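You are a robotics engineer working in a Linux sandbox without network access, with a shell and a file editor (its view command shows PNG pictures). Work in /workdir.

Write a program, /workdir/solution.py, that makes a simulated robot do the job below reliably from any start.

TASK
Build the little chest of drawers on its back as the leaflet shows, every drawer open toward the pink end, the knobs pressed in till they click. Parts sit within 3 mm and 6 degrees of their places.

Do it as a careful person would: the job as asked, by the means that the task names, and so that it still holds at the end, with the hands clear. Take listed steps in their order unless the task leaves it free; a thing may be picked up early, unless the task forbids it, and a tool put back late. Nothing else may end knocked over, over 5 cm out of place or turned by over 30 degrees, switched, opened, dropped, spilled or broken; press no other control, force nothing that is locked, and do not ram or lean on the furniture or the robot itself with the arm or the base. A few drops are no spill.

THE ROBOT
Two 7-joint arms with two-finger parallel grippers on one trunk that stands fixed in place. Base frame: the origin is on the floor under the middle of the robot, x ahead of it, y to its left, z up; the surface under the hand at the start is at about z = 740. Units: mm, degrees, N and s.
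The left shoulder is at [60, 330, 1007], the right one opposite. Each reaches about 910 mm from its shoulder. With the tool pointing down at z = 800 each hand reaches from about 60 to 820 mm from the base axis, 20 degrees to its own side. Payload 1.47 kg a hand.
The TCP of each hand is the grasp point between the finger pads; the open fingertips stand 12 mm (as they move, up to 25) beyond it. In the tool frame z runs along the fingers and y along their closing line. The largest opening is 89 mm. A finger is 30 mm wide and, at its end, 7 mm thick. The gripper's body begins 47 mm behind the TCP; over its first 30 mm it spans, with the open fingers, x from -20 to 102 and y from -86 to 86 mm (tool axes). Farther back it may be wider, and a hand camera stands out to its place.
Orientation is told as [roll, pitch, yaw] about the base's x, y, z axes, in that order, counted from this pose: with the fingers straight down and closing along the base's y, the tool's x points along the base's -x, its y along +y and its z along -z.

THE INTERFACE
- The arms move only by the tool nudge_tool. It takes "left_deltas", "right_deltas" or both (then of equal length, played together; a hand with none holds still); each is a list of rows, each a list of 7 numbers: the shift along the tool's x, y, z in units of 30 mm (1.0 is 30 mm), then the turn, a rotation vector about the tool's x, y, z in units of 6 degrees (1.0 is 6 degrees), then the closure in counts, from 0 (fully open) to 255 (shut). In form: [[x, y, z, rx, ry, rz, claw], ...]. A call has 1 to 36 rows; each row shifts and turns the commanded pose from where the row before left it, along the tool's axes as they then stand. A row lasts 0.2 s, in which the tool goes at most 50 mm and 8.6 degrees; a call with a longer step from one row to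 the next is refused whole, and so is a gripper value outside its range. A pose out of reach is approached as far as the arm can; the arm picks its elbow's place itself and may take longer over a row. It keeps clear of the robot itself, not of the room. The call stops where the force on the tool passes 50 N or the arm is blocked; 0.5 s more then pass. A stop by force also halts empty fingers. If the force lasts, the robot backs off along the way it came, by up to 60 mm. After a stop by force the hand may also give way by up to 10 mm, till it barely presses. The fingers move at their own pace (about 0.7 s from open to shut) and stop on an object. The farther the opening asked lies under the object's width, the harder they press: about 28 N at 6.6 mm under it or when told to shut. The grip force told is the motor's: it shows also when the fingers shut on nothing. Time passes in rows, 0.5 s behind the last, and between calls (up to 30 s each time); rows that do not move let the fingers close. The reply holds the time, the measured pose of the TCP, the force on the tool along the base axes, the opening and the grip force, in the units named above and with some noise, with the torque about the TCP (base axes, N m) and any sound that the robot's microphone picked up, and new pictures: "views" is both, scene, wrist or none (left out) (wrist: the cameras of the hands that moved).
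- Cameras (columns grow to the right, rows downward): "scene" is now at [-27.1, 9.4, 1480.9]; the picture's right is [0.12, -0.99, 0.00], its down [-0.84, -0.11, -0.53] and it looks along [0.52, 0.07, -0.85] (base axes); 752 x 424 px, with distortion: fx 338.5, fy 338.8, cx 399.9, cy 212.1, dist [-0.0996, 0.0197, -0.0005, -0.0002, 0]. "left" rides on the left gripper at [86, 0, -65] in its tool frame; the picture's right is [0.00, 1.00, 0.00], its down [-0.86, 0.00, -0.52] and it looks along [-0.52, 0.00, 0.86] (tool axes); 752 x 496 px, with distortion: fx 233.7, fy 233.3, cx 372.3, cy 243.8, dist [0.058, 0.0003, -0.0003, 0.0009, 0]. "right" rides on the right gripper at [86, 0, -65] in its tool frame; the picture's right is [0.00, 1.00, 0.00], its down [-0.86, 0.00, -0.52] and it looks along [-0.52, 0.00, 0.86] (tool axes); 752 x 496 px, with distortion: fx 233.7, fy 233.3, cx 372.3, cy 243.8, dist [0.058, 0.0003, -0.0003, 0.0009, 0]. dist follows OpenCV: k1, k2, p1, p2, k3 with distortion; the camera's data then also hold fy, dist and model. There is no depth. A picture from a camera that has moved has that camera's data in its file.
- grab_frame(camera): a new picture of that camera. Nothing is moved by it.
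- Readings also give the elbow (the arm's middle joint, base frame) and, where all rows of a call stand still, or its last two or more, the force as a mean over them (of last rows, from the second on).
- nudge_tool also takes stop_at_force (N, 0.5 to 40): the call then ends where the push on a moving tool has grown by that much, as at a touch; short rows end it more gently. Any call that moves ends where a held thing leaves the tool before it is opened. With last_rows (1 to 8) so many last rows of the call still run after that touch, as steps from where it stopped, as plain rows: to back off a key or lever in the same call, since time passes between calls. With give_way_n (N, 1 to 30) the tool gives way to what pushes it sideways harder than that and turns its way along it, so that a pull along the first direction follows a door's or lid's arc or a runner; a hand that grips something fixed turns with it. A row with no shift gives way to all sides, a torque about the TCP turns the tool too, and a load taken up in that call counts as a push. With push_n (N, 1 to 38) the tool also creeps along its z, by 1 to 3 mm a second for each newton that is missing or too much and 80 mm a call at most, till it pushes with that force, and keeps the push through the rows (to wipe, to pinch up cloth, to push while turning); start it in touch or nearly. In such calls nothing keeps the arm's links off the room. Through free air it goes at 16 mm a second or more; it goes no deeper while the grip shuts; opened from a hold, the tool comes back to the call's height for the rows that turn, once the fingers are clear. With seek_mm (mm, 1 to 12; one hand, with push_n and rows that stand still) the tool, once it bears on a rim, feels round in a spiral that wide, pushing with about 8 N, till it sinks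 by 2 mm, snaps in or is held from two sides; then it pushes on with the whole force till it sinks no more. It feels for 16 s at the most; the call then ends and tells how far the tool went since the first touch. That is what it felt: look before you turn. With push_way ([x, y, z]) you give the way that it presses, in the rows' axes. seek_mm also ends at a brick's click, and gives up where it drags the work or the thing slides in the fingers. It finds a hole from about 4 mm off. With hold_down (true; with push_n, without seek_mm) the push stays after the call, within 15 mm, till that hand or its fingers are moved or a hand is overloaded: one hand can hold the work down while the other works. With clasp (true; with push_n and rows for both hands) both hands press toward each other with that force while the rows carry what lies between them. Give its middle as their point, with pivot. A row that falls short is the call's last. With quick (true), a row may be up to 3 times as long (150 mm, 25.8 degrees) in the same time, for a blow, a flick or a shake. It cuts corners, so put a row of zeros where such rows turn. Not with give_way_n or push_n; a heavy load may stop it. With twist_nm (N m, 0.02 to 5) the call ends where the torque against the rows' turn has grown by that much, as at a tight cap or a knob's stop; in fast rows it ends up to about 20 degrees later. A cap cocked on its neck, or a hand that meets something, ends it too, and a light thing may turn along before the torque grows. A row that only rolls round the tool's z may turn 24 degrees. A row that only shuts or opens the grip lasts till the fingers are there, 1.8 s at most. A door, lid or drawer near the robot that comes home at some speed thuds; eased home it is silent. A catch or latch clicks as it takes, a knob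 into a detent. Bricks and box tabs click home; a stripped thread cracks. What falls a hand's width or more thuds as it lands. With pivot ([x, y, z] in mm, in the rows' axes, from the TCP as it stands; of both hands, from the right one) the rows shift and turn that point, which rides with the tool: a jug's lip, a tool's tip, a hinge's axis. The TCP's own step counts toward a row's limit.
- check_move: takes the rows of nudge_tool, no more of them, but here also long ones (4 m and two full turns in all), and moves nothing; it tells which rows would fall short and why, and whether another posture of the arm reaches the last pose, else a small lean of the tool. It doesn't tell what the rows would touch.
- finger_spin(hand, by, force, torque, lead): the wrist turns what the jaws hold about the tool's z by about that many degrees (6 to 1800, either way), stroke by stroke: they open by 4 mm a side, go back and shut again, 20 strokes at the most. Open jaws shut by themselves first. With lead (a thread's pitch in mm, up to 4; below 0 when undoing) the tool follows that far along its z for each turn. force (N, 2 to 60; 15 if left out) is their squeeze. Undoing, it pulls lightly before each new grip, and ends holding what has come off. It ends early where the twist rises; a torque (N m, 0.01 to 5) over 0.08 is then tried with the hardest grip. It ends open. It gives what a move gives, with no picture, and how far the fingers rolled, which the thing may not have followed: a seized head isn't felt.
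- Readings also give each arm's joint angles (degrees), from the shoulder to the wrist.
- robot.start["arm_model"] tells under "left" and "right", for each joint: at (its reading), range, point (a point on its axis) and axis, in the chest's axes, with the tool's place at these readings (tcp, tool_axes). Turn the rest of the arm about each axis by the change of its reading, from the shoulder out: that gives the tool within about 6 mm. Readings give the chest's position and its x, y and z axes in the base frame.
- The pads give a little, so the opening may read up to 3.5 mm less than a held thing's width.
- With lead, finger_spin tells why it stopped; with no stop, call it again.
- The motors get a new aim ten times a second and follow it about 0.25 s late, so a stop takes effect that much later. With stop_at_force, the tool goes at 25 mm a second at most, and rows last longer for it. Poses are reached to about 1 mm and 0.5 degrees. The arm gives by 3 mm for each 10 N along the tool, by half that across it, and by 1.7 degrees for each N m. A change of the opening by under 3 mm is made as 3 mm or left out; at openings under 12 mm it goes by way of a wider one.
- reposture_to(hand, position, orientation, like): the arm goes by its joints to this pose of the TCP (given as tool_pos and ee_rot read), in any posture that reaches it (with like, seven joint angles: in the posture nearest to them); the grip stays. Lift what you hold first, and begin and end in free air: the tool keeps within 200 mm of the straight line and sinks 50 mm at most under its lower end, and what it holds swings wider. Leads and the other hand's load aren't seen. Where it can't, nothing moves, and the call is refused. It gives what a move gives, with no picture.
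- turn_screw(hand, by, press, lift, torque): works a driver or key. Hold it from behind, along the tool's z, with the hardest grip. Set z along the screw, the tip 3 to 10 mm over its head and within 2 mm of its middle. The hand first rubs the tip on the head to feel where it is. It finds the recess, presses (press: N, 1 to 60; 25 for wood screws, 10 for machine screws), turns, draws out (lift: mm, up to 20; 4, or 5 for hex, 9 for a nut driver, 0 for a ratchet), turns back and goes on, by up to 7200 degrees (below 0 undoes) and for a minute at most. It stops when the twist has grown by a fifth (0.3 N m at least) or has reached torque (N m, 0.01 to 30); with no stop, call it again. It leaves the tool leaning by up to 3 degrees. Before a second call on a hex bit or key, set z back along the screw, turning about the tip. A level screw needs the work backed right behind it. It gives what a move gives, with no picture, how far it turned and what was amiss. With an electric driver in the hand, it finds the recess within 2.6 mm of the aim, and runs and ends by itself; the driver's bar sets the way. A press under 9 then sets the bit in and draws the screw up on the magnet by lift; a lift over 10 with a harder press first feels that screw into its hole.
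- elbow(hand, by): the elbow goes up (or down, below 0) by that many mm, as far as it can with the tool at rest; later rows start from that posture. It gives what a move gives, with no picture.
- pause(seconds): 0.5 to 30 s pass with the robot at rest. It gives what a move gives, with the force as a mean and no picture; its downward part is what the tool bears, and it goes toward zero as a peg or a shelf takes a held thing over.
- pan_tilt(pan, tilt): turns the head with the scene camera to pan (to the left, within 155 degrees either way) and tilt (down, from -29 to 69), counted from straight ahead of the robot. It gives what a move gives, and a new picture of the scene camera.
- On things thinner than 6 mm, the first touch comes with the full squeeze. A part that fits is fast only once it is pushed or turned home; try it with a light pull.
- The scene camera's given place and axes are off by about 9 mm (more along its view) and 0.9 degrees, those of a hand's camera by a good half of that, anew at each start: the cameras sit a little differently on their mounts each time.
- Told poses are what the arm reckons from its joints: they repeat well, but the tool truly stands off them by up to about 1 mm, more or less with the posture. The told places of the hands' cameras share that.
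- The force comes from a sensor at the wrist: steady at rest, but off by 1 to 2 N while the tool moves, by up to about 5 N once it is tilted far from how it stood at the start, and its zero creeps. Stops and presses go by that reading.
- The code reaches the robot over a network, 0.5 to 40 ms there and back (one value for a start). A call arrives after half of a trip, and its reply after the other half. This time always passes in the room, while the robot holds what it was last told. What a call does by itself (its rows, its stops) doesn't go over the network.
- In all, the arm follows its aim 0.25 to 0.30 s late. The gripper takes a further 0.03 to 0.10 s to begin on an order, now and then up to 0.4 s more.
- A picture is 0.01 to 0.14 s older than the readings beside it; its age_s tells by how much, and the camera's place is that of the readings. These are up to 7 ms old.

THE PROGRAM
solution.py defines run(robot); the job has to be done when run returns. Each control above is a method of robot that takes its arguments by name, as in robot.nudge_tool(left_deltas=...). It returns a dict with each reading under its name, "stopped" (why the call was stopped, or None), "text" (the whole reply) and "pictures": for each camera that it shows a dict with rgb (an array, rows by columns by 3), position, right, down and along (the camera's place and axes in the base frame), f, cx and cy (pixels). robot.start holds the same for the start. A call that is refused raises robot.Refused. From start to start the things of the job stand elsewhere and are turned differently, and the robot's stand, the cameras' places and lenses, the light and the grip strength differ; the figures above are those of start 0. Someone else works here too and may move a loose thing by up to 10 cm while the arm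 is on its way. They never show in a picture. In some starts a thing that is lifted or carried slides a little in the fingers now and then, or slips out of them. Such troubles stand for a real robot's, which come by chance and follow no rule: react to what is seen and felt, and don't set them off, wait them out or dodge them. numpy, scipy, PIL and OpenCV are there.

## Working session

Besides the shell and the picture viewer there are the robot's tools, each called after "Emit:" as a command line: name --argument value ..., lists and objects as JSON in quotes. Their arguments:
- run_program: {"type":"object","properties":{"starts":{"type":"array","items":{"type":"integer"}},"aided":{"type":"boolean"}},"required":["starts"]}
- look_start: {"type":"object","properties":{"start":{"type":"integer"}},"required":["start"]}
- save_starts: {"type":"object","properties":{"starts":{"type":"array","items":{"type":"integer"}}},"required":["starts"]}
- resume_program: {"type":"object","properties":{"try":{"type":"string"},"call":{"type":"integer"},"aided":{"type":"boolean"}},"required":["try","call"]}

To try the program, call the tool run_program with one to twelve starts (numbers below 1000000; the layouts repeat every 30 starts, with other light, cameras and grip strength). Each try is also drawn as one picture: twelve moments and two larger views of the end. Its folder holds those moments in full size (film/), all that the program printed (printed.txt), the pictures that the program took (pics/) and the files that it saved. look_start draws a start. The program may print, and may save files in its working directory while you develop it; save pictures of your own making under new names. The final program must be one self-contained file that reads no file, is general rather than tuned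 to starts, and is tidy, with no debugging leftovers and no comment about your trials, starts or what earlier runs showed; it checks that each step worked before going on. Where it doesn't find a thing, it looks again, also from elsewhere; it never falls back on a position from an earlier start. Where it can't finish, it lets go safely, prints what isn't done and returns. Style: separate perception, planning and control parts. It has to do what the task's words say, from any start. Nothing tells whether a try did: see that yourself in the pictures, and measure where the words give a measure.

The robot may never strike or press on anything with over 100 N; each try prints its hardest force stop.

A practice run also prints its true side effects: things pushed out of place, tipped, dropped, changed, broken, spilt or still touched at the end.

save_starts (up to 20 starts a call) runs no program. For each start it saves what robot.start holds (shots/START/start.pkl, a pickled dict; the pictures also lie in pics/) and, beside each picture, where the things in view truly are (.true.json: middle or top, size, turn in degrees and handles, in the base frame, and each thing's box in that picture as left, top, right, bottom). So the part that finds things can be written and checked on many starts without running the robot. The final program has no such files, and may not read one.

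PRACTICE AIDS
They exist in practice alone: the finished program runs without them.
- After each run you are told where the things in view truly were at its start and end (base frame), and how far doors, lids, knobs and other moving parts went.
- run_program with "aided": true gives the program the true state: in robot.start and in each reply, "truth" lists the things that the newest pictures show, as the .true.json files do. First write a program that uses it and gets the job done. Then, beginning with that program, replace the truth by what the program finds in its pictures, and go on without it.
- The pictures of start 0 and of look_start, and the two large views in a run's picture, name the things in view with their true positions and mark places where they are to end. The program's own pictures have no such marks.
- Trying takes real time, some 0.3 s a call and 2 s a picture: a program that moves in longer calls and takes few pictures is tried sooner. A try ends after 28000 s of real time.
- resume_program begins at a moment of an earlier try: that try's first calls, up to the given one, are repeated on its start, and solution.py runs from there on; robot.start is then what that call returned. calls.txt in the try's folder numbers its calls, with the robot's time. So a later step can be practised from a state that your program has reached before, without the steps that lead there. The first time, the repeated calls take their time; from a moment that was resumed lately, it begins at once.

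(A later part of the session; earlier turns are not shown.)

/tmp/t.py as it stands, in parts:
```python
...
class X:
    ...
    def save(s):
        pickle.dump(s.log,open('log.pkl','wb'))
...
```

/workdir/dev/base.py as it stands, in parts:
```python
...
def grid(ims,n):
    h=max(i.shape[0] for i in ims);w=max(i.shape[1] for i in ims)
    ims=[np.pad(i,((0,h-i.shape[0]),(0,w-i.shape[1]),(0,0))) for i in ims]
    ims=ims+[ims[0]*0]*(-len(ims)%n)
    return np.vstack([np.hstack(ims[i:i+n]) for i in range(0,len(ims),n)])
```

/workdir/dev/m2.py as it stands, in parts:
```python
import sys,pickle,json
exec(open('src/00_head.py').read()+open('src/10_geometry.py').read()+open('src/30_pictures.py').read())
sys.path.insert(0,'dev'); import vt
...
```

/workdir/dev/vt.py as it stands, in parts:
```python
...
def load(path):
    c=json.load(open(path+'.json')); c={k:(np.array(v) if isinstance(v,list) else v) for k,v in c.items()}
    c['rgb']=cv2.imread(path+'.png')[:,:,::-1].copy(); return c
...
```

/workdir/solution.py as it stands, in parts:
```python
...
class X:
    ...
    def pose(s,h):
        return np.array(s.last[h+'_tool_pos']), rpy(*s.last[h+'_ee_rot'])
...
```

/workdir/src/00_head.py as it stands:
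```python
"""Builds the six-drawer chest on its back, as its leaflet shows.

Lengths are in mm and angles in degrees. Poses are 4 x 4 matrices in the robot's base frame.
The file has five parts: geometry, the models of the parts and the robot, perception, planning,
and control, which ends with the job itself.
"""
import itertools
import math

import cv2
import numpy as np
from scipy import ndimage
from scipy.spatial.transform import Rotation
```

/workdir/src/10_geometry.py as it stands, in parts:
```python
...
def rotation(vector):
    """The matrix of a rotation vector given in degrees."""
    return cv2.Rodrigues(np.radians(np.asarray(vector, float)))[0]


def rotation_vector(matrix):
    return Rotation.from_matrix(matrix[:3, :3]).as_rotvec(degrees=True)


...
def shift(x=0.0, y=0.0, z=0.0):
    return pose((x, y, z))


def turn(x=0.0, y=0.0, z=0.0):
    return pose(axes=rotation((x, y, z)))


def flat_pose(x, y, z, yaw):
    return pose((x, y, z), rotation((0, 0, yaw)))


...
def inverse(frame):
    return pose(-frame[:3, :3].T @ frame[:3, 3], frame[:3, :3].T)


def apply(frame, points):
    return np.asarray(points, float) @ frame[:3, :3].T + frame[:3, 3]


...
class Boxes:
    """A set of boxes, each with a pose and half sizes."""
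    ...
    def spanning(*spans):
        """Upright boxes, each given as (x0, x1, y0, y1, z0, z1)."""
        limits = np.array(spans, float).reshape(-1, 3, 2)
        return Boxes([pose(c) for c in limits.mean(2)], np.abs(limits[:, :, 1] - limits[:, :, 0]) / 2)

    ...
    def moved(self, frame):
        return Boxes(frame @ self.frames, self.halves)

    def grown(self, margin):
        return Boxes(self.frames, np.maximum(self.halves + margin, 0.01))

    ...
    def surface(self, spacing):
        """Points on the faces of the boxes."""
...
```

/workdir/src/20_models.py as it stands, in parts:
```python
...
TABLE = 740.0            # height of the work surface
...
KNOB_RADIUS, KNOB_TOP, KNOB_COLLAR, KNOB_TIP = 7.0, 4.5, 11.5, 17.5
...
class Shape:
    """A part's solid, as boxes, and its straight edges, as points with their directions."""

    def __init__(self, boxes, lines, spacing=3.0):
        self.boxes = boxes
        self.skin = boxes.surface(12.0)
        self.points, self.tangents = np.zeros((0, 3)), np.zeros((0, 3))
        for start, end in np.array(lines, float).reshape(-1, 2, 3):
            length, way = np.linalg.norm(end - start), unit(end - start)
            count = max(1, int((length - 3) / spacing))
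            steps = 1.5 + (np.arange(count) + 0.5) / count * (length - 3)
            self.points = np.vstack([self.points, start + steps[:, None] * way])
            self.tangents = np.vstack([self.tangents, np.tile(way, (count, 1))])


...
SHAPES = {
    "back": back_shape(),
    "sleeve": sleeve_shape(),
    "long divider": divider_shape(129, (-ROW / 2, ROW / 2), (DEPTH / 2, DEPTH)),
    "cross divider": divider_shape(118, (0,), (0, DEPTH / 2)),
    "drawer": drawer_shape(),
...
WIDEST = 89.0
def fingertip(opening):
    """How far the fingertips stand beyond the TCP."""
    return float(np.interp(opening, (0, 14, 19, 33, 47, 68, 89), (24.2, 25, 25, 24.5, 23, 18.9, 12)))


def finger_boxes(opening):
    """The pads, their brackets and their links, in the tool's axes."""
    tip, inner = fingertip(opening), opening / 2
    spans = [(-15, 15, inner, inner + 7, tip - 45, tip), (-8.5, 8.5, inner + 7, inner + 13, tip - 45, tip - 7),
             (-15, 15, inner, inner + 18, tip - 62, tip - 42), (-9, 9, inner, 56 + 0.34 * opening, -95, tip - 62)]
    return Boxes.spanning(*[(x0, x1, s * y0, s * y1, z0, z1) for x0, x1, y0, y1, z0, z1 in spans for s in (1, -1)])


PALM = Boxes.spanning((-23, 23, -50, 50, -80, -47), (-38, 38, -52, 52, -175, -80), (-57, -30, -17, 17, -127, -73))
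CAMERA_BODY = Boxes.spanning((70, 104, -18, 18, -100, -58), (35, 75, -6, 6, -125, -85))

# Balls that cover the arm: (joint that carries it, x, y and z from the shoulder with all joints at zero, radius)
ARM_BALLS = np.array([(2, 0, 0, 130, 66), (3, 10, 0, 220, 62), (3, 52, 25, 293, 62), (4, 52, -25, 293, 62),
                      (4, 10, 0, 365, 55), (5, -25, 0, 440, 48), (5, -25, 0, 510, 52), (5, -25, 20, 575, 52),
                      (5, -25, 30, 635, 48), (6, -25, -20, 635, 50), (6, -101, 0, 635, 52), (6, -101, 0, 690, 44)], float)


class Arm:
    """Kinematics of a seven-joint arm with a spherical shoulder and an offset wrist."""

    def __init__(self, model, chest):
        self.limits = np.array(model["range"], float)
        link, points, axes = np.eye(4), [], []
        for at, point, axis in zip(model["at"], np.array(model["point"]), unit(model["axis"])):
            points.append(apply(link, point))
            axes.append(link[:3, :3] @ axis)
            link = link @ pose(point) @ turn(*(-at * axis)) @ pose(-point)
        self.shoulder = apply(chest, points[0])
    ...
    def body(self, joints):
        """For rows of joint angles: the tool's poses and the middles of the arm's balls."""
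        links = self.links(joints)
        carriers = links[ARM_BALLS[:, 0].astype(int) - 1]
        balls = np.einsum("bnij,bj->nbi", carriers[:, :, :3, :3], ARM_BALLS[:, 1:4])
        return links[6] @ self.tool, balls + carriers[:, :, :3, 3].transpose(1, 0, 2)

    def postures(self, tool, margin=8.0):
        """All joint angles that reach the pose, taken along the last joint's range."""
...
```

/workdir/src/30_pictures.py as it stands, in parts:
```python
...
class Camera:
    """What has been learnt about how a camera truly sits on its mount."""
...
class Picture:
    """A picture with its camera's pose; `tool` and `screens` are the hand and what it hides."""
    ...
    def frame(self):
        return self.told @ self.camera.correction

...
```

```bash
cd /workdir && python3 - <<'E'
import pickle,numpy as np
d=pickle.load(open('shots/1/start.pkl','rb'))
print(d['arm_model']['left']); print(d['text'][:1500])
print(d['pictures']['scene'].keys())
E
cat runs/006_start1/printed.txt | cut -c1-260 | tail -32; cat runs/006_start1/calls.txt | tail -5 | cut -c1-250
```

```text
{'at': [8.51, -28.65, 3.04, 126.25, 1.43, 82.39, -169.08], 'range': [[-175.0, 175.0], [-116.0, 118.0], [-175.0, 175.0], [-3.0, 181.0], [-175.0, 175.0], [-95.0, 178.0], [-175.0, 175.0]], 'point': [[60.0, 330.0, 0.0], [60.0, 330.0, 0.0], [-78.9, 350.8, 257.1], [-33.8, 341.2, 282.3], [309.1, 272.6, 313.5], [309.1, 272.6, 313.5], [383.7, 258.2, 216.5]], 'axis': [[0.0, 0.0, -1.0], [0.148, 0.989, 0.0], [0.4741, -0.0709, -0.8776], [0.1938, 0.9807, 0.0254], [-0.973, 0.1888, 0.1329], [0.1906, 0.9817, 0.0007], [0.0003, -0.0007, 1.0]], 'slides': [False, False, False, False, False, False, False], 'tcp': [383.7, 258.3, 66.7], 'tool_axes': [[-1.0, 0.0011, 0.0003], [0.0011, 1.0, 0.0007], [-0.0003, 0.0007, -1.0]]}
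time_s: 0.0
left_tool_pos: [383.6, 258.3, 1073.6]
left_ee_rot: [0.0, 0.0, -0.1]
left_force: [0.0, 0.0, 0.0]
left_wrist_torque: [0.0, 0.0, 0.0]
left_opening: 88.9
left_finger_force: 0.1
left_joint angles: [8.5, -28.6, 3.0, 126.3, 1.4, 82.4, -169.1]
left_elbow: [-34.0, 341.0, 1289.0]
right_tool_pos: [449.8, -108.1, 993.9]
right_ee_rot: [0.0, 0.0, 0.0]
right_force: [0.0, 0.0, 0.0]
right_wrist_torque: [0.0, 0.0, 0.0]
right_opening: 88.9
right_finger_force: 0.1
right_joint angles: [27.7, -4.9, 1.9, 118.0, 0.2, 67.0, -150.5]
right_elbow: [83.2, -315.9, 1303.0]
chest position: [-0.1, 0.0, 1007.0]
chest axes: [[1.0, 0.0, 0.0], [0.0, 1.0, 0.0], [0.0, 0.0, 1.0]]
head pan, tilt: [7.5, 56.3]
dict_keys(['position', 'right', 'down', 'along', 'f', 'cx', 'cy', 'fy', 'dist', 'model', 'age_s', 'rgb'])
right go [408.4   5.9 822.7] err [-1.6  1.4 22.1] [ 0.2 -0.2  0.1] F [-1.2, 1.5, 1.5] op 14.1 stopped in row 4 (right hand): the force on the tool changed by as much as was asked; the commanded pose now lies on the row's line, as far along as the tool got [-9.
[-1.56432265  1.35861388 21.06348848] pan, tilt: [7.5, 56.3]
stops so far: 1
stopped in row 4 (right hand): the force on the tool changed by as much as was asked; the commanded pose now lies on the row's line, as far along as the tool got
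seek [406.7, 9.1, 831.7] [7.2, 77.5, -124.0] F [-1.2, 1.5, 2.0] op 14.1 28.1 t 103.4 stopped in row 1 (right hand): it sank and bears again, or is held from two sides; the commanded pose is now the measured one
[-1.66432265  3.15861388  7.96348848] time_s: 103.4
left_tool_pos: [395.4, 74.3, 900.0]
left_ee_rot: [0.0, -45.1, -41.9]
left_force: [0.1, 0.3, -0.6]
left_mean force: [0.24, 0.42, -0.53]
left_wrist_torque: [-0.13, -0.03, -0.03]
left_opening: 88.9
left_finger_force: 0.1
left_joint angles: [39.1, -11.6, 4.0, 146.1, 149.2, -0.5, 32.1]
left_elbow: [52.0, 332.0, 1304.9]
right_tool_pos: [406.7, 9.1, 831.7]
right_ee_rot: [7.2, 77.5, -124.0]
right_force: [-1.2, 1.5, 2.0]
right_mean force: [-0.66, 1.93, 9.2]
right_wrist_torque: [-0.28, 0.17, -0.27]
right_opening: 14.1
right_finger_force: 28.1
right_joint angles: [-8.9, 67.1, 46.3, 150.9, -16.3, -85.6, -51.0]
right_elbow: [346.0, -337.0, 1087.9]
right joints allow a turn about the tool's z of: [290.0, -180.0]
the right tool went since the first touch: [0.1, 1.2, -12.0]
chest position: [-0.1, 0.0, 1007.0]
chest axes: [[1.0, 0.0, 0.0], [0.0, 1.0, 0.0], [0.0, 0.0, 1.0]]
head pan, tilt: [7.5, 56.3]
stops so far: 1
stopped in row 1 (right hand): it sank and bears again, or is held from two sides; the commanded pose is now the measured one
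right go [408.4   5.9 863.7] err [ 0.1 -0.7  0.4] [ 0.1 -0.1  0. ] F [-1.3, 1.7, 1.3] op 22.4 None [-11.3, 65.9, 46.2, 151.7, -23.3, -87.3, -48.9] t 105.2
99 104.4 s grab_frame
100 104.4 s grab_frame
101 105.2 s nudge_tool
102 105.2 s grab_frame
103 105.2 s grab_frame
```

```bash
cd /workdir && python3 - <<'E'
exec(open('dev/base.py').read())
ims=[]
for s in (2,7,12,17,22,27):
    ims.append(vt.load(f'shots/{s}/pics/000_scene')['rgb'])
vt.save('v/a.png',grid(ims,2))
E
```

```text
(no output)
```

View /workdir/v/a.png

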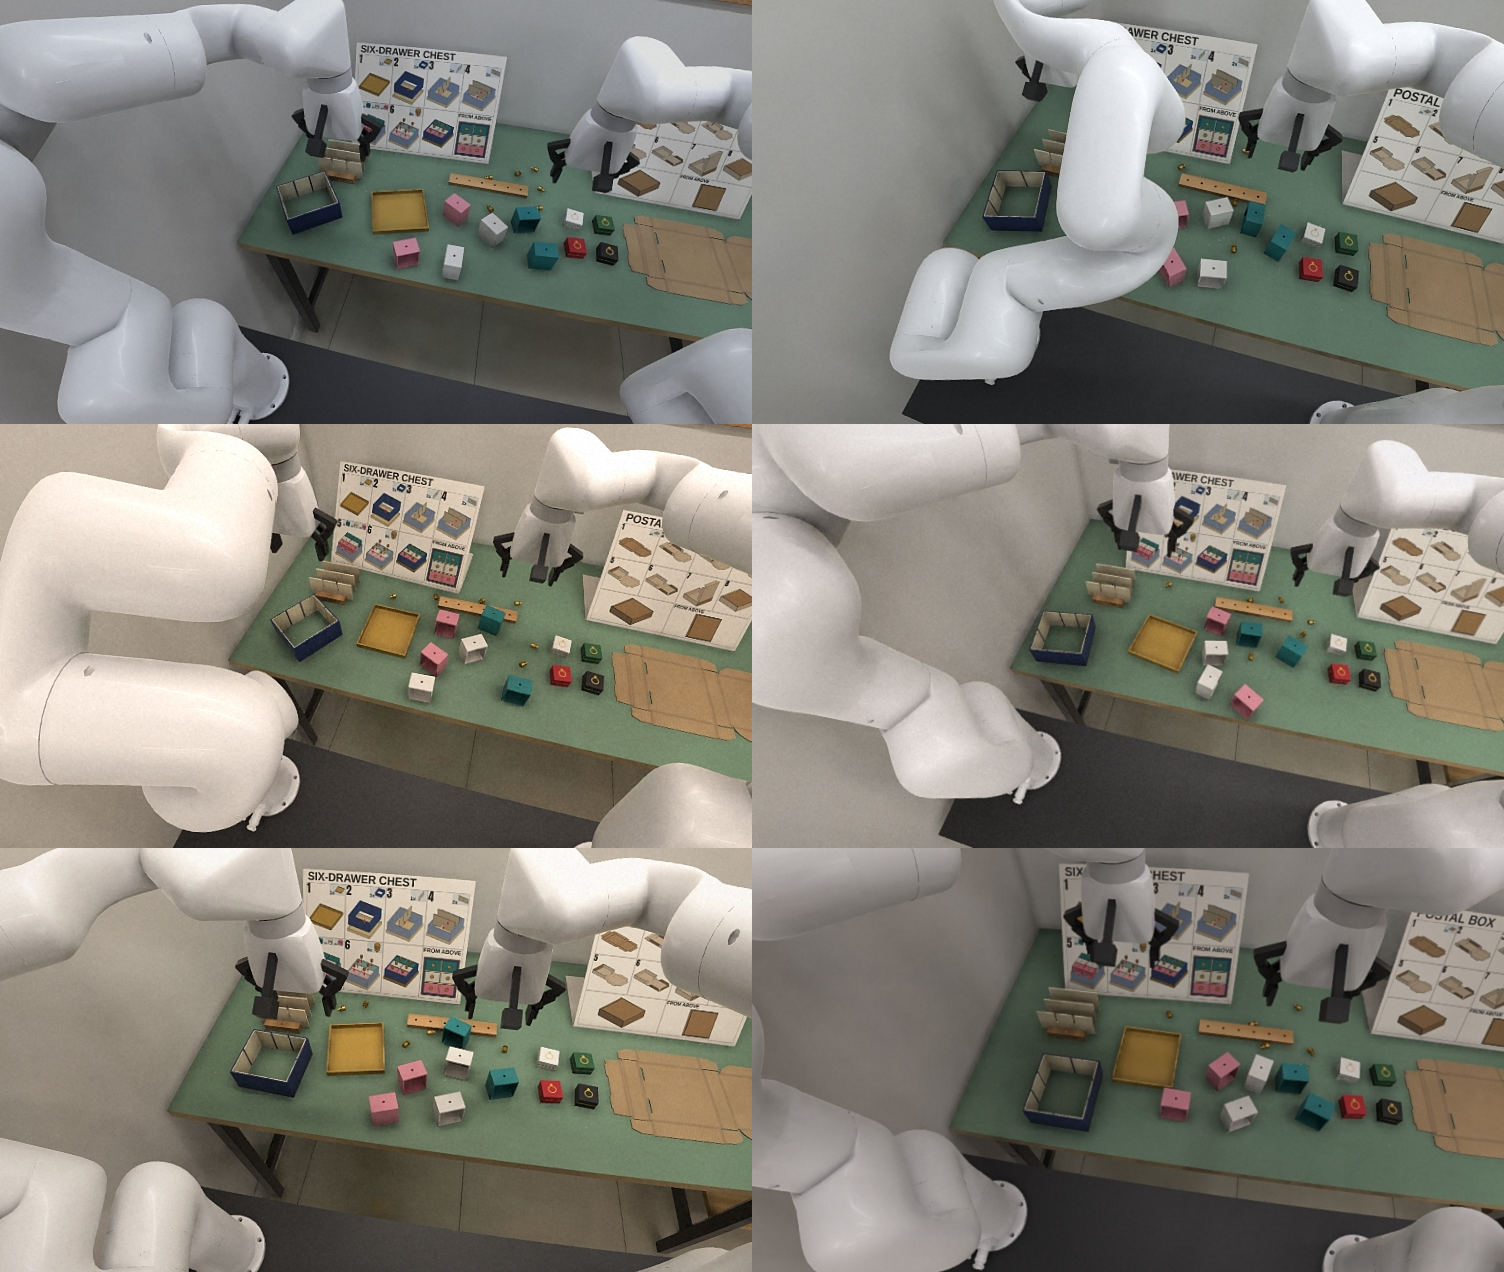

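```bash
cd /workdir && python3 - <<'E'
import re
s=open('src/20_models.py').read()
old=s[s.index('def finger_boxes'):s.index('# Balls that cover')]
new='''def finger_boxes(opening):
    """The pads, their brackets and their links, in the tool's axes."""
    tip, inner = fingertip(opening), opening / 2
    spans = [(-15, 15, inner, inner + 7, tip - 45, tip), (-8.5, 8.5, inner + 7, inner + 13, tip - 45, tip - 7),
             (-15, 15, inner, inner + 18, tip - 62, tip - 42), (-9, 9, inner + 8, 56 + 0.34 * opening, -95, tip - 62)]
    return Boxes.spanning(*[(x0, x1, s * y0, s * y1, z0, z1) for x0, x1, y0, y1, z0, z1 in spans for s in (1, -1)])


PALM = Boxes.spanning((-23, 23, -50, 50, -80, -47), (-38, 38, -52, 52, -180, -80), (-57, -30, -17, 17, -135, -73))
CAMERA_BODY = Boxes.spanning((70, 104, -18, 18, -106, -60), (35, 75, -6, 6, -125, -85))


@functools.lru_cache(maxsize=None)
def hand_shape(opening):
    """The whole hand at an opening in whole mm."""
    return Shape(finger_boxes(opening) + PALM + CAMERA_BODY, [], coarseness=16.0)


'''
s=s.replace(old,new)
s=s.replace('''    def __init__(self, boxes, lines, spacing=3.0):
        self.boxes = boxes
        self.skin = boxes.surface(12.0)
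''','''    def __init__(self, boxes, lines, spacing=3.0, coarseness=12.0):
        self.boxes = boxes
        self.skin = boxes.surface(coarseness)
        self.hull = Boxes.spanning(np.c_[self.skin.min(0), self.skin.max(0)].ravel())
        self.middle, self.half = self.hull.frames[0, :3, 3], self.hull.halves[0]
''')
s=s.replace('''

class Arm:''','''

# The robot's own stand: the arms' columns and the head's mast
STAND = Boxes.spanning((-10, 130, 260, 400, TABLE, 1080), (-10, 130, -400, -260, TABLE, 1080),
                       (-130, 30, -80, 80, TABLE, 1550))


class Arm:''')
open('src/20_models.py','w').write(s)
s=open('src/00_head.py').read()
s=s.replace('import itertools','import functools\nimport itertools')
open('src/00_head.py','w').write(s)
E
cat > src/25_world.py <<'E'


class Thing:
    """A part of the kit; `place` is its pose in the back's axes once it is built in."""

    def __init__(self, kind, frame, colour=None):
        self.kind, self.pose, self.colour, self.place = kind, frame, colour, None
        self.shape = SHAPES[kind]

    def __str__(self):
        return f"{self.colour} {self.kind}" if self.kind == "drawer" else self.kind

    @property
    def middle(self):
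        return apply(self.pose, self.shape.middle)


class World:
    """What is known of the room: the parts, the wall and leaflets, and the low clutter on the table."""

    def __init__(self):
        self.things = []
        self.fixtures = Boxes()
        self.clutter = None

    def find(self, kind, colour=None):
        return [t for t in self.things if t.kind == kind and colour in (None, t.colour)]

    def solids(self, skip=(), coarse=False, near=None, radius=260.0):
        boxes = Boxes()
        for thing in self.things:
            if thing not in skip and (near is None or np.linalg.norm(thing.middle - near) < radius):
                boxes += (thing.shape.hull if coarse else thing.shape.boxes).moved(thing.pose)
        return boxes

    def distance(self, points, solids):
        """How far each point is from the given solids, the fixtures and the clutter."""
        flat = points.reshape(-1, 3)
        result = (solids + self.fixtures).distance(flat)
        if self.clutter is not None:
            result = np.minimum(result, self.clutter.distance(flat))
        return result.reshape(points.shape[:-1])
E
cat > src/50_motion_planning.py <<'E'

# ======================================================================================
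# Planning: room for the hand and the arm, postures, and routes between them
# ======================================================================================

HAND_DOWN = np.diag([-1.0, 1.0, -1.0])


def tool_down(x, y, z, yaw):
    return flat_pose(x, y, z, yaw) @ pose(axes=HAND_DOWN)


def raised(frame, height):
    return shift(z=height) @ frame


def posture_cost(joints):
    """Prefers a raised elbow and joints well inside their ranges."""
    def beyond(values, limit):
        return np.maximum(values - limit, 0)

    q = joints.T
    return ((q[2] / 60) ** 2 + (beyond(np.abs(q[0]), 70) / 40) ** 2 + (beyond(np.abs(q[6]), 135) / 15) ** 2
            + (beyond(np.abs(q[4]), 140) / 20) ** 2 + (beyond(-q[5], 60) / 20) ** 2 + (beyond(q[5], 125) / 20) ** 2
            + (beyond(q[3], 150) / 15) ** 2 + (beyond(-q[3], -50) / 20) ** 2 + (beyond(-q[1], 45) / 25) ** 2)


class MotionPlanner:
    """Answers where a hand fits, how its arm can stand there, and how it gets there."""

    def __init__(self, world, hands):
        self.world, self.hands = world, hands

    def room_for(self, shape, frame, skip=()):
        """How far a shape at that pose keeps from everything but the table and the things skipped."""
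        points = apply(frame, shape.skin)
        if points[:, 2].min() < TABLE - 0.5:
            return points[:, 2].min() - TABLE
        near = [t for t in self.world.things if t not in skip and np.linalg.norm(t.middle - frame[:3, 3]) < 260]
        room = self.world.distance(points, self.world.solids(skip, near=frame[:3, 3])).min()
        if near:
            skins = np.concatenate([apply(t.pose, t.shape.skin) for t in near])
            room = min(room, shape.boxes.moved(frame).distance(skins).min())
        return room

    def room_for_hand(self, tools, opening, skip=()):
        return min(self.room_for(hand_shape(round(opening)), tool, skip) for tool in tools)

    @staticmethod
    def _outline(hand, tools, opening, cargo):
        """Points on the hand and its cargo for each of the tool's poses."""
        points = hand_shape(round(opening)).skin[::5]
        if cargo is not None:
            points = np.vstack([points, apply(cargo[1], cargo[0].shape.hull.surface(30.0))])
        return points @ tools[:, :3, :3].transpose(0, 2, 1) + tools[:, None, :3, 3]

    def room_for_arm(self, hand, joints, opening, cargo=None, whole=False):
        """For rows of joint angles: the arm's distance from the room and the robot; if `whole`, the hand's too."""
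        tools, balls = hand.arm.body(joints)
        radii = ARM_BALLS[:, 4]
        outline = self._outline(hand, tools, opening, cargo)
        solids = self.world.solids([h.load for h in self.hands] + [cargo and cargo[0]], coarse=True)
        room = (np.minimum(self.world.distance(balls, solids), balls[:, :, 2] - TABLE) - radii).min(1)
        if whole:
            room = np.minimum(room, np.minimum(self.world.distance(outline, solids), outline[:, :, 2] - TABLE).min(1))

        def apart(points, sizes, others, other_sizes):
            distances = np.linalg.norm(points[:, :, None] - others[:, None], axis=3)
            return (distances - np.reshape(sizes, (-1, 1)) - other_sizes).min((1, 2))

        other, = [h for h in self.hands if h is not hand]
        other_tool, other_balls = other.arm.body(other.joints)
        other_hand = (hand_shape(round(other.opening)).boxes.moved(other_tool[0]) + STAND)
        rooms = [room, apart(balls, radii, other_balls, radii), apart(outline, 0, other_balls, radii),
                 apart(outline, 0, balls[:, :7], radii[:7]), apart(balls[:, 8:], radii[8:], balls[:, :2], radii[:2]),
                 other_hand.distance(outline.reshape(-1, 3)).reshape(len(tools), -1).min(1),
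                 (other_hand.distance(balls[:, 2:].reshape(-1, 3)).reshape(len(tools), -1) - radii[2:]).min(1)]
        return np.min(rooms, 0)

    def stance(self, hand, tools, opening=WIDEST, cargo=None):
        """The best posture at the first pose from which the arm goes straight on to the others, and its cost."""
        options = [hand.arm.postures(tool) for tool in tools]
        if not all(len(o) for o in options):
            return None, math.inf
        first = options[0][np.argsort(posture_cost(options[0]))[:160:2]]
        cost, current = np.zeros(len(first)), first
        for others in [first] + options[1:]:
            jumps = np.linalg.norm(current[:, None] - others[None], axis=2)
            current = others[jumps.argmin(1)]
            room = self.room_for_arm(hand, current, opening, cargo)
            cost = np.maximum(cost, posture_cost(current) + (np.maximum(50 - room, 0) / 18) ** 2)
            cost[(room < 10) | (jumps.min(1) > 70)] = math.inf
        best = np.argmin(cost + np.linalg.norm(first - hand.joints, axis=1) / 400)
        return (first[best], cost[best]) if cost[best] < 12 else (None, math.inf)

    def route(self, hand, goal, attempt=0):
        """Postures that lead the arm by its joints to the goal, clear of everything; None if none is found."""
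        start, cargo = hand.joints, hand.cargo
        ends = self.room_for_arm(hand, np.array([start, goal]), hand.opening, cargo, True)

        def steps(a, b, size):
            return np.linspace(a, b, int(np.abs(b - a).max() / size) + 2)

        def free(stops):
            path = np.concatenate([steps(a, b, 4.0) for a, b in zip(stops, stops[1:])])
            away = [np.abs(path - end).max(1) for end in (start, goal)]
            needed = np.min([np.full(len(path), 22.0)] + [e - 3 + 0.5 * a for e, a in zip(ends, away)], 0)
            return (self.room_for_arm(hand, path, hand.opening, cargo, True) > needed).all()

        def lifted(joints, height):
            options = hand.arm.postures(raised(hand.arm.body(joints)[0][0], height))
            return options[np.linalg.norm(options - joints, axis=1).argmin()] if len(options) else joints

        def candidates():
            yield []
            for height in (60, 140):
                yield [lifted((start + goal) / 2, height)]
                yield [lifted(start, height), lifted(goal, height)]
            dice = np.random.default_rng(attempt)
            low, high = hand.arm.limits[:, 0] + 12, hand.arm.limits[:, 1] - 12
            for k in range(150):
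                middle = np.clip((start + goal) / 2 + dice.normal(0, 12 + k / 5, 7), low, high)
                yield [lifted(start, 60), middle, lifted(goal, 60)] if k % 2 else [middle]

        for vias in itertools.islice(candidates(), attempt, None):
            stops = [start] + vias + [goal]
            if free(stops):
                return [q for a, b in zip(stops, stops[1:]) for q in steps(a, b, 100.0)[1:]]
        return None
E
cat > src/70_control.py <<'E'

# ======================================================================================
# Control: the robot and its hands
# ======================================================================================


class Failed(Exception):
    """A step did not work out; the message says how."""


class Rig:
    """The robot, with its latest readings."""

    def __init__(self, robot):
        self.robot, self.readings = robot, dict(robot.start)
        self.head = Camera()
        self.hands = [Hand(self, "left"), Hand(self, "right")]

    def call(self, control, **arguments):
        try:
            reply = getattr(self.robot, control)(**arguments)
        except self.robot.Refused as refusal:
            raise Failed(f"{control} was refused: {refusal}") from refusal
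        self.readings.update(reply)
        return reply

    def screens(self, but=None):
        """Boxes round the arms and hands, which hide what lies behind them."""
        boxes = Boxes()
        for hand in self.hands:
            if hand is not but:
                balls = hand.arm.body(hand.joints)[1][0]
                boxes += Boxes([pose(b) for b in balls], np.tile(ARM_BALLS[:, 4:], 3))
                boxes += hand_shape(round(hand.opening)).boxes.moved(hand.tool).grown(10)
        return boxes

    def overview(self, pan=None, tilt=None):
        """A picture of the scene camera, after turning the head if that is asked."""
        reply = self.call("grab_frame", camera="scene") if pan is None else self.call("pan_tilt", pan=pan, tilt=tilt)
        return Picture(reply["pictures"]["scene"], self.head, screens=self.screens())


class Hand:
    """One arm with its gripper and camera. `aim` is the commanded pose, `grip` the load's pose in the tool's axes."""

    def __init__(self, rig, side):
        self.rig, self.side = rig, side
        chest = pose(rig.readings["chest position"], np.array(rig.readings["chest axes"]).T)
        self.arm = Arm(rig.readings["arm_model"][side], chest)
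        self.camera = Camera()
        self.aim = self.tool
        self.claw = 0.0
        self.load = self.grip = None

    def _reading(self, name):
        return np.array(self.rig.readings[f"{self.side}_{name}"], float)

    @property
    def tool(self):
        axes = Rotation.from_euler("xyz", self._reading("ee_rot"), degrees=True).as_matrix()
        return pose(self._reading("tool_pos"), axes @ HAND_DOWN)

    @property
    def joints(self):
        return self._reading("joint angles")

    @property
    def opening(self):
        return float(self._reading("opening"))

    @property
    def force(self):
        return self._reading("force")

    @property
    def cargo(self):
        return None if self.load is None else (self.load, self.grip)

    def _play(self, rows, **options):
        rows = [[float(v) for v in row] + [float(self.claw)] for row in rows]
        return self.rig.call("nudge_tool", **{f"{self.side}_deltas": rows}, **options)

    def move(self, *targets, step=25.0, rest=0, **options):
        """Goes straight from pose to pose. Gives the reason if it was stopped on the way."""
        rows, frames = [], [self.aim]
        for target in targets:
            start = frames[-1]
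            way, swing = target[:3, 3] - start[:3, 3], rotation_vector(inverse(start) @ target)
            count = max(1, math.ceil(np.linalg.norm(way) / step), math.ceil(np.linalg.norm(swing) / 6))
            for k in range(1, count + 1):
                rows.append([*(way @ frames[-1][:3, :3] / count / 30), *(swing / count / 6)])
                frames.append(pose(start[:3, 3] + way * k / count, start[:3, :3] @ rotation(swing * k / count)))
        rows += [[0] * 6] * rest
        for first in range(0, len(rows), 36):
            stopped = self._play(rows[first:first + 36], **options)["stopped"]
            if stopped:
                self.aim = self._aim_after_stop(stopped, frames)
                return stopped
        self.aim = frames[-1]
        return None

    def _aim_after_stop(self, reason, frames):
        tool = self.tool
        if "row's line" not in reason:
            return tool
        options = []
        for start, end in zip(frames, frames[1:]):
            way = end[:3, 3] - start[:3, 3]
            share = np.clip((tool[:3, 3] - start[:3, 3]) @ way / max(way @ way, 1e-9), 0, 1)
            options.append(pose(start[:3, 3] + share * way, end[:3, :3]))
        return min(options, key=lambda frame: gap(frame, tool)[0])

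    def press(self, force, rows=3, **options):
        """Creeps down until it pushes with that force. Gives the reply."""
        way = [float(v) for v in -self.aim[2, :3]]
        reply = self._play([[0] * 6] * rows, push_n=force, push_way=way, **options)
        self.aim = self.tool if "seek_mm" in options else raised(self.aim, self.tool[2, 3] - self.aim[2, 3])
        return reply

    def set_opening(self, opening):
        self.claw = float(np.clip(255 * (1 - opening / WIDEST), 0, 255))
        self._play([[0] * 6])

    def reposture(self, joints, target=None):
        target = self.arm.body(joints)[0][0] if target is None else target
        angles = Rotation.from_matrix(target[:3, :3] @ HAND_DOWN).as_euler("xyz", degrees=True)
        reply = self.rig.call("reposture_to", hand=self.side, position=[float(v) for v in target[:3, 3]],
                              orientation=[float(v) for v in angles], like=[float(v) for v in joints])
        self.aim = self.tool if reply["stopped"] else target
        return reply["stopped"]

    def look(self):
        """A picture of the hand's camera, taken with the arm at rest."""
        reply = self._play([[0] * 6], views="wrist")
        data = reply["pictures"].get(self.side) or self.rig.call("grab_frame", camera=self.side)["pictures"][self.side]
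        tool = self.tool
        own = (finger_boxes(self.opening) + PALM).grown(1.0).moved(tool)
        return Picture(data, self.camera, tool, own + self.rig.screens(but=self))
E
cat > build.sh <<'E'
#!/bin/bash
# usage: build.sh [extra dev files appended]
cd /workdir && cat src/*.py "$@" > solution.py && python3 -c "import ast;ast.parse(open('solution.py').read())" && wc -l solution.py
E
chmod +x build.sh
cat > dev/x_common.py <<'E'

import pickle
np.set_printoptions(suppress=True,precision=2,linewidth=200)
KINDS={'gold chest back':'back','blue chest sleeve':'sleeve','two-slot divider':'long divider','one-slot divider':'cross divider','drawer knob':'knob'}
def truth_things(items):
    out=[]
    for t in items:
        c=np.array(t['centre'],float);n=t['name']
        if n=='drawer knob':
            a=rotation((0,0,t['yaw']))[:,0];F=pose(c-6.5*a,np.array([UP,np.cross(-a,UP),-a]).T);out.append(Thing('knob',F))
        elif n in KINDS or n.endswith('little drawer'):
            k=KINDS.get(n,'drawer');out.append(Thing(k,flat_pose(c[0],c[1],c[2]-t['size'][2]/2,t['yaw']),n.split()[0] if k=='drawer' else None))
    return out
def truth_world(items):
    w=World();seen=set()
    for t in truth_things(items):
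        key=tuple(np.round(t.middle))
        if key not in seen: seen.add(key);w.things.append(t)
    l=w.find('long divider');x0,y0=l[0].pose[:2,3] if l else (489,300)
    w.fixtures=Boxes.spanning((-400,1400,y0+180,y0+400,0,2500),(x0+39,x0+79,y0-520,y0-302,740,752))+Boxes.spanning((0,200,-203,203,0,290)).moved(shift(x0+130,y0-142,740)@turn(y=25))
    return w
def travel(pl,h,target,also=()):
    q,c=pl.stance(h,[target,*also],h.opening,h.cargo)
    if q is None: print('no stance',h.side,target[:3,3]);return False
    r=pl.route(h,q)
    if r is None: print('no route');return False
    t0=h.rig.readings['time_s']
    for k,j in enumerate(r):
        s=h.reposture(j,target if k==len(r)-1 else None)
        if s or np.abs(h.joints-j).max()>4: print('  rep',s,j,h.joints-j)
    print(h.side,'at',target[:3,3],'q',np.round(q),'cost %.1f'%c,'n',len(r),'dt %.1f'%(h.rig.readings['time_s']-t0))
    return True
def err(h,T=None):
    T=h.aim if T is None else T
    return np.r_[h.tool[:3,3]-T[:3,3],rotation_vector(h.tool[:3,:3]@T[:3,:3].T)]
E
cat > dev/x1.py <<'E'

def run(robot):
    rig=Rig(robot);L,R=rig.hands
    tr=robot.start['truth'];tr=tr['things'] if isinstance(tr,dict) else tr
    w=truth_world(tr);pl=MotionPlanner(w,rig.hands);log=[]
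    travel(pl,L,tool_down(300,330,1080,90));travel(pl,R,tool_down(300,-380,1080,-90))
    # drift of the posture in nudges
    for yaw in (90,180,-60):
        T=tool_down(430,156,950,yaw);travel(pl,L,T);q=L.joints
        L.move(raised(T,-100),rest=1);print(' down',L.joints-q,err(L));L.move(T,rest=1);print(' up',L.joints-q,err(L))
    # fine motion on the bare table
    P=tool_down(330,150,765,90);travel(pl,L,raised(P,100));L.set_opening(0);L.move(raised(P,12),rest=2);print('hover',err(L))
    for i in range(6):
        L.move(raised(P,8),raised(P,6),rest=2);a=err(L)
        r=L.press(4,rows=3);print('creep',a,'->',err(L,P),L.force,r['stopped'] and r['stopped'][:90],r['time_s'])
    for i in range(6):
        L.move(raised(P,6),rest=2);a=err(L)
        s=L.move(raised(P,-4),step=2,stop_at_force=3);print('guard',a,'->',err(L,P),L.force,rig.readings['time_s'])
    L.move(raised(P,8),rest=2)
    for i in range(8):
        a=err(L,P);d=np.array([-a[0],-a[1],0]);L.move(shift(*d)@L.aim,rest=2);print('small',d,'->',err(L,P))
    L.move(raised(P,100));L.set_opening(89)
    p=L.look();print('look ok',p.eye)
    travel(pl,L,tool_down(300,330,1080,90))
    # knob
    k=min(w.find('knob'),key=lambda t:np.linalg.norm(t.middle[:2]-(558,18))) if False else Thing('knob',None)
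    a=rotation((0,0,-151))[:,0];k.pose=pose(np.array([558,18,747.])-6.5*a,np.array([UP,np.cross(-a,UP),-a]).T)
    ph=math.radians(8);tx=-a*math.cos(ph)-UP*math.sin(ph);tz=a*math.sin(ph)-UP*math.cos(ph)
    G=pose(k.pose[:3,3],np.array([tx,np.cross(tz,tx),tz]).T)@shift(9.5,0,-(25-3.2))
    travel(pl,R,raised(G,120),[G]);R.set_opening(28);R.move(raised(G,30));log.append(('k0',R.look()))
    R.move(raised(G,3),step=10);R.move(G,step=2,stop_at_force=3);R.set_opening(0);print('grip',R.opening,err(R,G));log.append(('k1',R.look()))
    R.load,R.grip=k,inverse(R.tool)@k.pose;R.move(raised(G,130));log.append(('k2',R.look()))
    d=[t for t in w.find('drawer','pink') if t.middle[0]>400][0];best=[]
    for az in range(0,360,10):
        K=flat_pose(*d.pose[:2,3],800+KNOB_COLLAR,az);T=K@inverse(R.grip)
        q,c=pl.stance(R,[raised(T,70),T],14,R.cargo);room=pl.room_for_hand([T],14,[k,d])
        if q is not None: best.append((c+max(0,20-room)/5,az,T));print(az,np.round(q),round(c,1),round(room))
    _,az,T=min(best,key=lambda b:b[0]);travel(pl,R,raised(T,70),[T]);q=R.joints
    R.move(raised(T,9),rest=2);print('hover',R.joints-q,err(R));log.append(('k3',R.look()))
    s=R.move(raised(T,-1),step=1,stop_at_force=4);print('down',err(R,T),R.force,s);log.append(('k4',R.look()))
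    r=R.press(12,seek_mm=3);print('seek',err(R,T),R.force,r['stopped'],r['text'][-400:]);log.append(('k5',R.look()))
    r=R.press(30,rows=8);print('press',err(R,T),R.force,r['stopped'],r['text'][-300:]);log.append(('k6',R.look()))
    print({k:v for k,v in r.items() if 'sound' in k or 'hear' in k},list(r.keys()))
    R.set_opening(24);log.append(('k7',R.look()));R.move(raised(T,60));log.append(('k8',R.look()))
    pickle.dump([(n,p.tool,p.told) for n,p in log],open('log.pkl','wb'))
E
./build.sh dev/x_common.py dev/x1.py && python3 - <<'E'
exec(open('dev/base.py').read());exec(open('dev/x_common.py').read())
class Fake:
    start=pickle.load(open('shots/1/start.pkl','rb'))
rig=Rig(Fake);L,R=rig.hands
tr=json.load(open('shots/1/pics/000_scene.true.json'))['things']
w=truth_world(tr);pl=MotionPlanner(w,rig.hands)
for h,T in ((L,tool_down(300,330,1080,90)),(R,tool_down(300,-380,1080,-90)),(L,tool_down(430,156,950,180)),(L,tool_down(430,156,950,-60))):
    t=time.time();q,c=pl.stance(h,[T,raised(T,-100)]);t1=time.time();r=pl.route(h,q);print(q,c,r and len(r),t1-t,time.time()-t1)
print(len(hand_shape(89).skin))
E
```

```text
930 solution.py
[ -3.43 -46.82   2.07 136.2    1.51  90.6  -92.  ] 0.08947260501749366 1 0.05602431297302246 0.009587764739990234
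[ -12.18  -45.74    0.25  135.69    0.18   90.04 -102.  ] 0.054893147976476715 1 0.04404115676879883 0.007460355758666992
[ 17.96 -10.46   6.89 131.01   1.45  59.38  24.  ] 0.021982512534224213 2 0.04510092735290527 0.024034738540649414
[  6.27 -10.93  18.03 130.99   3.91  59.48 142.  ] 0.46642695697866937 4 0.045465707778930664 0.0373690128326416
722
```

Emit:
run_program --starts '[1]' --aided true

```text
start 1: the program ran to its end; ended at 114 s after 78 calls; force stops 0; side effects: none; picture: runs/007_start1/film.png
truly, at the start (base frame, mm): gold chest back middle [430.0, 156.0, 748.0], turned -86.0 degrees; blue chest sleeve middle [401.0, 349.0, 770.0], turned 172.0 degrees; two-slot divider middle [539.0, 300.0, 776.0], turned -90.0 degrees; one-slot divider middle [576.0, 300.0, 776.0], turned -90.0 degrees; one-slot divider middle [612.0, 300.0, 776.0], turned -90.0 degrees; pink little drawer middle [315.0, 1.0, 770.0], turned -156.0 degrees; pink little drawer middle [421.0, 21.0, 770.0], turned -106.0 degrees; white little drawer middle [344.0, -109.0, 770.0], turned -88.0 degrees; white little drawer middle [434.0, -92.0, 770.0], turned 135.0 degrees; teal little drawer middle [318.0, -200.0, 770.0], turned 155.0 degrees; teal little drawer middle [522.0, -158.0, 770.0], turned -90.0 degrees; drawer knob middle [561.0, -85.0, 747.0], turned 39.0 degrees; drawer knob middle [502.0, -215.0, 747.0], turned -73.0 degrees; drawer knob middle [638.0, 33.0, 747.0], turned -69.0 degrees; drawer knob middle [649.0, -244.0, 747.0], turned -175.0 degrees; drawer knob middle [635.0, 119.0, 747.0], turned 162.0 degrees
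truly, at the end (base frame, mm): gold chest back middle [430.0, 156.0, 748.0], turned -86.0 degrees; blue chest sleeve middle [401.0, 349.0, 770.0], turned 172.0 degrees; two-slot divider middle [539.0, 300.0, 776.0], turned -90.0 degrees; one-slot divider middle [576.0, 300.0, 776.0], turned -90.0 degrees; one-slot divider middle [612.0, 300.0, 776.0], turned -90.0 degrees; pink little drawer middle [315.0, 1.0, 770.0], turned -156.0 degrees; pink little drawer middle [421.0, 20.0, 770.0], turned -105.0 degrees; white little drawer middle [344.0, -109.0, 770.0], turned -88.0 degrees; white little drawer middle [434.0, -92.0, 770.0], turned 135.0 degrees; teal little drawer middle [318.0, -200.0, 770.0], turned 155.0 degrees; teal little drawer middle [522.0, -158.0, 770.0], turned -90.0 degrees; drawer knob middle [502.0, -215.0, 747.0], turned -73.0 degrees; drawer knob middle [649.0, -244.0, 747.0], turned -175.0 degrees; drawer knob middle [635.0, 119.0, 747.0], turned 162.0 degrees; drawer knob middle [421.0, 20.0, 805.0], turned -30.0 degrees; leaflet middle [764.0, 155.0, 873.0], turned -90.0 degrees
. 146.] 1.3 8
150 [ 50.  36.  30. 113. -83. 105. 149.] 1.9 8
160 [  15.   56.   70.  125. -112.  129.  145.] 2.2 -2
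170 [   5.   60.   76.  136. -126.  129.  139.] 1.7 -2
180 [  -4.   56.   78.  145. -133.  119.  137.] 1.7 -11
190 [ -13.   48.   79.  152. -140.  106.  137.] 1.8 -13
200 [ -24.   39.   80.  157. -149.   91.  140.] 2.3 -13
210 [ -38.   43.   82.  160. -166.   79.  136.] 4.2 -2
230 [ -39.  108.   75.  159.   -8.  -72. -105.] 4.5 -13
270 [ -62.   83.   81.  146.   25.    7. -119.] 1.8 -13
280 [-64. 100.  77. 137. -32.  26. -77.] 3.4 -13
320 [  -2.   49.   24.   89.   47.   97. -135.] 2.3 7
330 [   2.   57.   24.   75.   41.  107. -132.] 0.4 21
right at [438.85  10.71 894.2 ] q [   2.   57.   24.   75.   41.  107. -132.] cost 0.4 n 2 dt 5.7
hover [ 1.2  7.  -0.9 -2.9 -2.7 -2.6 -3.2] [-0.05 -0.11 -0.   -0.12 -0.04 -0.21]
down [-0.25 -0.01  2.   -0.06  0.03 -0.31] [-0.6  2.   1.9] stopped in row 10 (right hand): the force on the tool changed by as much as was asked; the commanded pose now lies on the row's line, as far along as the tool got
seek [-0.15 -0.01  0.4   0.46  0.43  0.11] [-0.6  1.9  1.1] stopped in row 3 (right hand): it sank and bears again, or is held from two sides; the commanded pose is now the measured one  1084.0]
right joints allow a turn about the tool's z of: [320.0, -80.0]
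the right tool went since the first touch: [-0.1, -0.2, -0.9]
chest position: [-0.1, 0.0, 1007.0]
chest axes: [[1.0, 0.0, 0.0], [0.0, 1.0, 0.0], [0.0, 0.0, 1.0]]
head pan, tilt: [7.5, 56.3]
heard: snap
stopped in row 3 (right hand): it sank and bears again, or is held from two sides; the commanded pose is now the measured one
press [-0.55  0.79 -7.5   1.45  1.38  0.63] [-5.2 -6.1 30. ] None int angles: [4.5, 68.5, 23.0, 68.0, 37.9, 106.2, -136.2]
right_elbow: [347.9, -287.2, 1070.0]
right joints allow a turn about the tool's z of: [320.0, -80.0]
chest position: [-0.6, -0.2, 1007.0]
chest axes: [[1.0, 0.0, 0.0005], [0.0, 1.0, 0.0002], [-0.0005, -0.0002, 1.0]]
head pan, tilt: [7.5, 56.3]
{} ['stopped', 'text', 'time_s', 'left_tool_pos', 'left_ee_rot', 'left_force', 'left_mean force', 'left_wrist_torque', 'left_opening', 'left_finger_force', 'left_joint angles', 'left_elbow', 'right_tool_pos', 'right_ee_rot', 'right_force', 'right_mean force', 'right_wrist_torque', 'right_opening', 'right_finger_force', 'right_joint angles', 'right_elbow', "right joints allow a turn about the tool's z of", 'chest position', 'chest axes', 'head pan, tilt', 'truth', 'pictures']
```

```bash
cd /workdir && head -45 runs/007_start1/printed.txt | cut -c1-220; ls runs/007_start1/pics | grep png | tr '\n' ' '; python3 - <<'E'
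exec(open('dev/base.py').read())
fs=sorted(glob.glob('runs/007_start1/pics/*_right.png'))[1:]
ims=[cv2.resize(cv2.imread(f)[170:350,280:470,::-1],None,fx=2.5,fy=2.5,interpolation=cv2.INTER_CUBIC) for f in fs]
vt.save('v/a.png',grid(ims[1:],4))
E
```

```text
left at [ 300.  330. 1080.] q [ -3. -47.   2. 136.   2.  91. -92.] cost 0.0 n 1 dt 2.3
right at [ 300. -380. 1080.] q [ -12.  -46.    0.  136.    0.   90. -102.] cost 0.0 n 1 dt 1.9
left at [430. 156. 950.] q [ 24. -10.   1. 131.   0.  59. -65.] cost 0.0 n 1 dt 2.2
 down [ -0.2   9.5   0.3   8.1  -0.3 -17.6   0.3] [ 0.2 -0.4  0.  -0.2  0.  -0.1]
 up [-0.4  0.   0.4 -0.1  0.1  0.1  0. ] [-0.3  0.3  0.3 -0.2  0.  -0.1]
left at [430. 156. 950.] q [ 24. -10.   1. 131.   0.  59.  25.] cost 0.0 n 1 dt 2.5
 down [ -0.3   9.3   0.5   8.4  -0.8 -17.6   0.6] [-0.2  0.1  0.1 -0.1 -0.1  0.1]
 up [-0.6 -0.1  0.4  0.1  0.1  0.  -0.2] [ 0.3  0.3 -0.2 -0.1 -0.1  0.2]
left at [430. 156. 950.] q [  6. -11.  18. 131.   4.  59. 142.] cost 0.3 n 2 dt 3.8
 down [ -0.3   9.7   1.1   8.3  -3.  -17.7   2.3] [-0.4  -0.1   0.3   0.19 -0.12 -0.  ]
 up [-0.3  0.   0.2 -0.1  0.   0.  -0.2] [ 0.2   0.4   0.1   0.19 -0.12 -0.  ]
left at [330. 150. 865.] q [ 35. -19.  -1. 155.  -0.  45. -56.] cost 0.4 n 2 dt 5.4
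hover [-0.3 -0.1 -0.1 -0.1  0.1 -0.2]
creep [-0.2  0.   0.2 -0.1  0.1 -0.2] -> [-0.4 -0.2  1.4 -0.1  0.1 -0.2] [0.2 0.2 0. ] None 33.7
creep [ 0.1 -0.5 -0.1 -0.1  0.1 -0.2] -> [ 0.2 -0.5  0.3 -0.1  0.1 -0.2] [ 0.1  0.2 -0.1] None 36.2
creep [ 0.1 -0.5  0.  -0.1  0.1 -0.2] -> [ 0.  -0.2  1.2 -0.1  0.1 -0.2] [ 0.2  0.2 -0.1] None 38.7
creep [ 0.1 -0.4 -0.2 -0.1  0.1 -0.2] -> [ 0.1 -0.2  0.7 -0.1  0.1 -0.2] [ 0.   0.2 -0.2] None 41.2
creep [ 0.  -0.3 -0.2 -0.1  0.1 -0.2] -> [ 0.2 -0.2  0.7 -0.1  0.1 -0.2] [0.2 0.2 0. ] None 43.7
creep [ 0.2 -0.1 -0.4 -0.1  0.1 -0.2] -> [ 0.2 -0.5  0.8 -0.1  0.1 -0.2] [ 0.2  0.3 -0.1] None 46.2
guard [-0.2 -0.2 -0.7 -0.1  0.1 -0.2] -> [ 0.1 -0.4 -0.8 -0.1  0.1 -0.2] [0.2 0.3 0.5] 48.9
guard [-0.2  0.  -0.1 -0.1  0.1 -0.2] -> [ 0.1 -0.2 -0.7 -0.1  0.1 -0.2] [0.3 0.2 0.3] 51.6
guard [-0.2  0.1 -0.3 -0.1  0.1 -0.2] -> [ 0.  -0.1 -0.7 -0.1  0.1 -0.2] [0.3 0.3 0.4] 54.4
guard [-0.5  0.2  0.  -0.1  0.1 -0.2] -> [ 0.1  0.  -1.  -0.1  0.1 -0.2] [0.2 0.4 0.4] 57.1
guard [ 0.1  0.3  0.1 -0.1  0.1 -0.2] -> [ 0.3 -0.1 -0.8 -0.1  0.1 -0.2] [0.3 0.3 0.2] 59.9
guard [-0.2  0.1 -0.1 -0.1  0.1 -0.2] -> [ 0.  -0.1 -1.  -0.1  0.1 -0.2] [0.3 0.1 0.8] 62.6
small [ 0.1 -0.2  0. ] -> [-0.1  0.2  8.  -0.1  0.1 -0.2]
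small [ 0.1 -0.2  0. ] -> [-0.1  0.2  8.  -0.1  0.1 -0.2]
small [ 0.1 -0.2  0. ] -> [ 0.1 -1.1  8.1 -0.1  0.1 -0.2]
small [-0.1  1.1  0. ] -> [-0.1  0.2  7.7 -0.1  0.1 -0.2]
small [ 0.1 -0.2  0. ] -> [-0.1  0.2  7.7 -0.1  0.1 -0.2]
small [ 0.1 -0.2  0. ] -> [-0.1  0.2  7.7 -0.1  0.1 -0.2]
small [ 0.1 -0.2  0. ] -> [-0.1  0.2  7.7 -0.1  0.1 -0.2]
small [ 0.1 -0.2  0. ] -> [ 0.3 -0.1  7.6 -0.1  0.1 -0.2]
look ok [329.1  64.6 929.6]
left at [ 300.  330. 1080.] q [  2. -47.  -1. 136.  -1.  91. -89.] cost 0.0 n 1 dt 1.7
right at [574.57  27.18 887.27] q [35. 43. -1. 67.  1. 78.  5.] cost 0.0 n 2 dt 4.4
grip 14.1 [ 0.23  0.12  0.33  0.14 -0.04 -0.11]
120 [ 62.  54.  14.  75. -63. 121. 143.] 1.9 22
130 [ 57.  48.  22.  89. -71. 116. 146.] 1.3 16
140 [ 64.  39.  12. 102. -71. 104. 146.] 1.3 8
150 [ 50.  36.  30. 113. -83. 105. 149.] 1.9 8
160 [  15.   56.   70.  125. -112.  129.  145.] 2.2 -2
170 [   5.   60.   76.  136. -126.  129.  139.] 1.7 -2
180 [  -4.   56.   78.  145. -133.  119.  137.] 1.7 -11
190 [ -13.   48.   79.  152. -140.  106.  137.] 1.8 -13
000_left.png 000_right.png 000_scene.png 064_left.png 072_right.png 077_right.png 079_right.png 085_right.png 087_right.png 090_right.png 092_right.png 095_right.png 097_right.png 
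```

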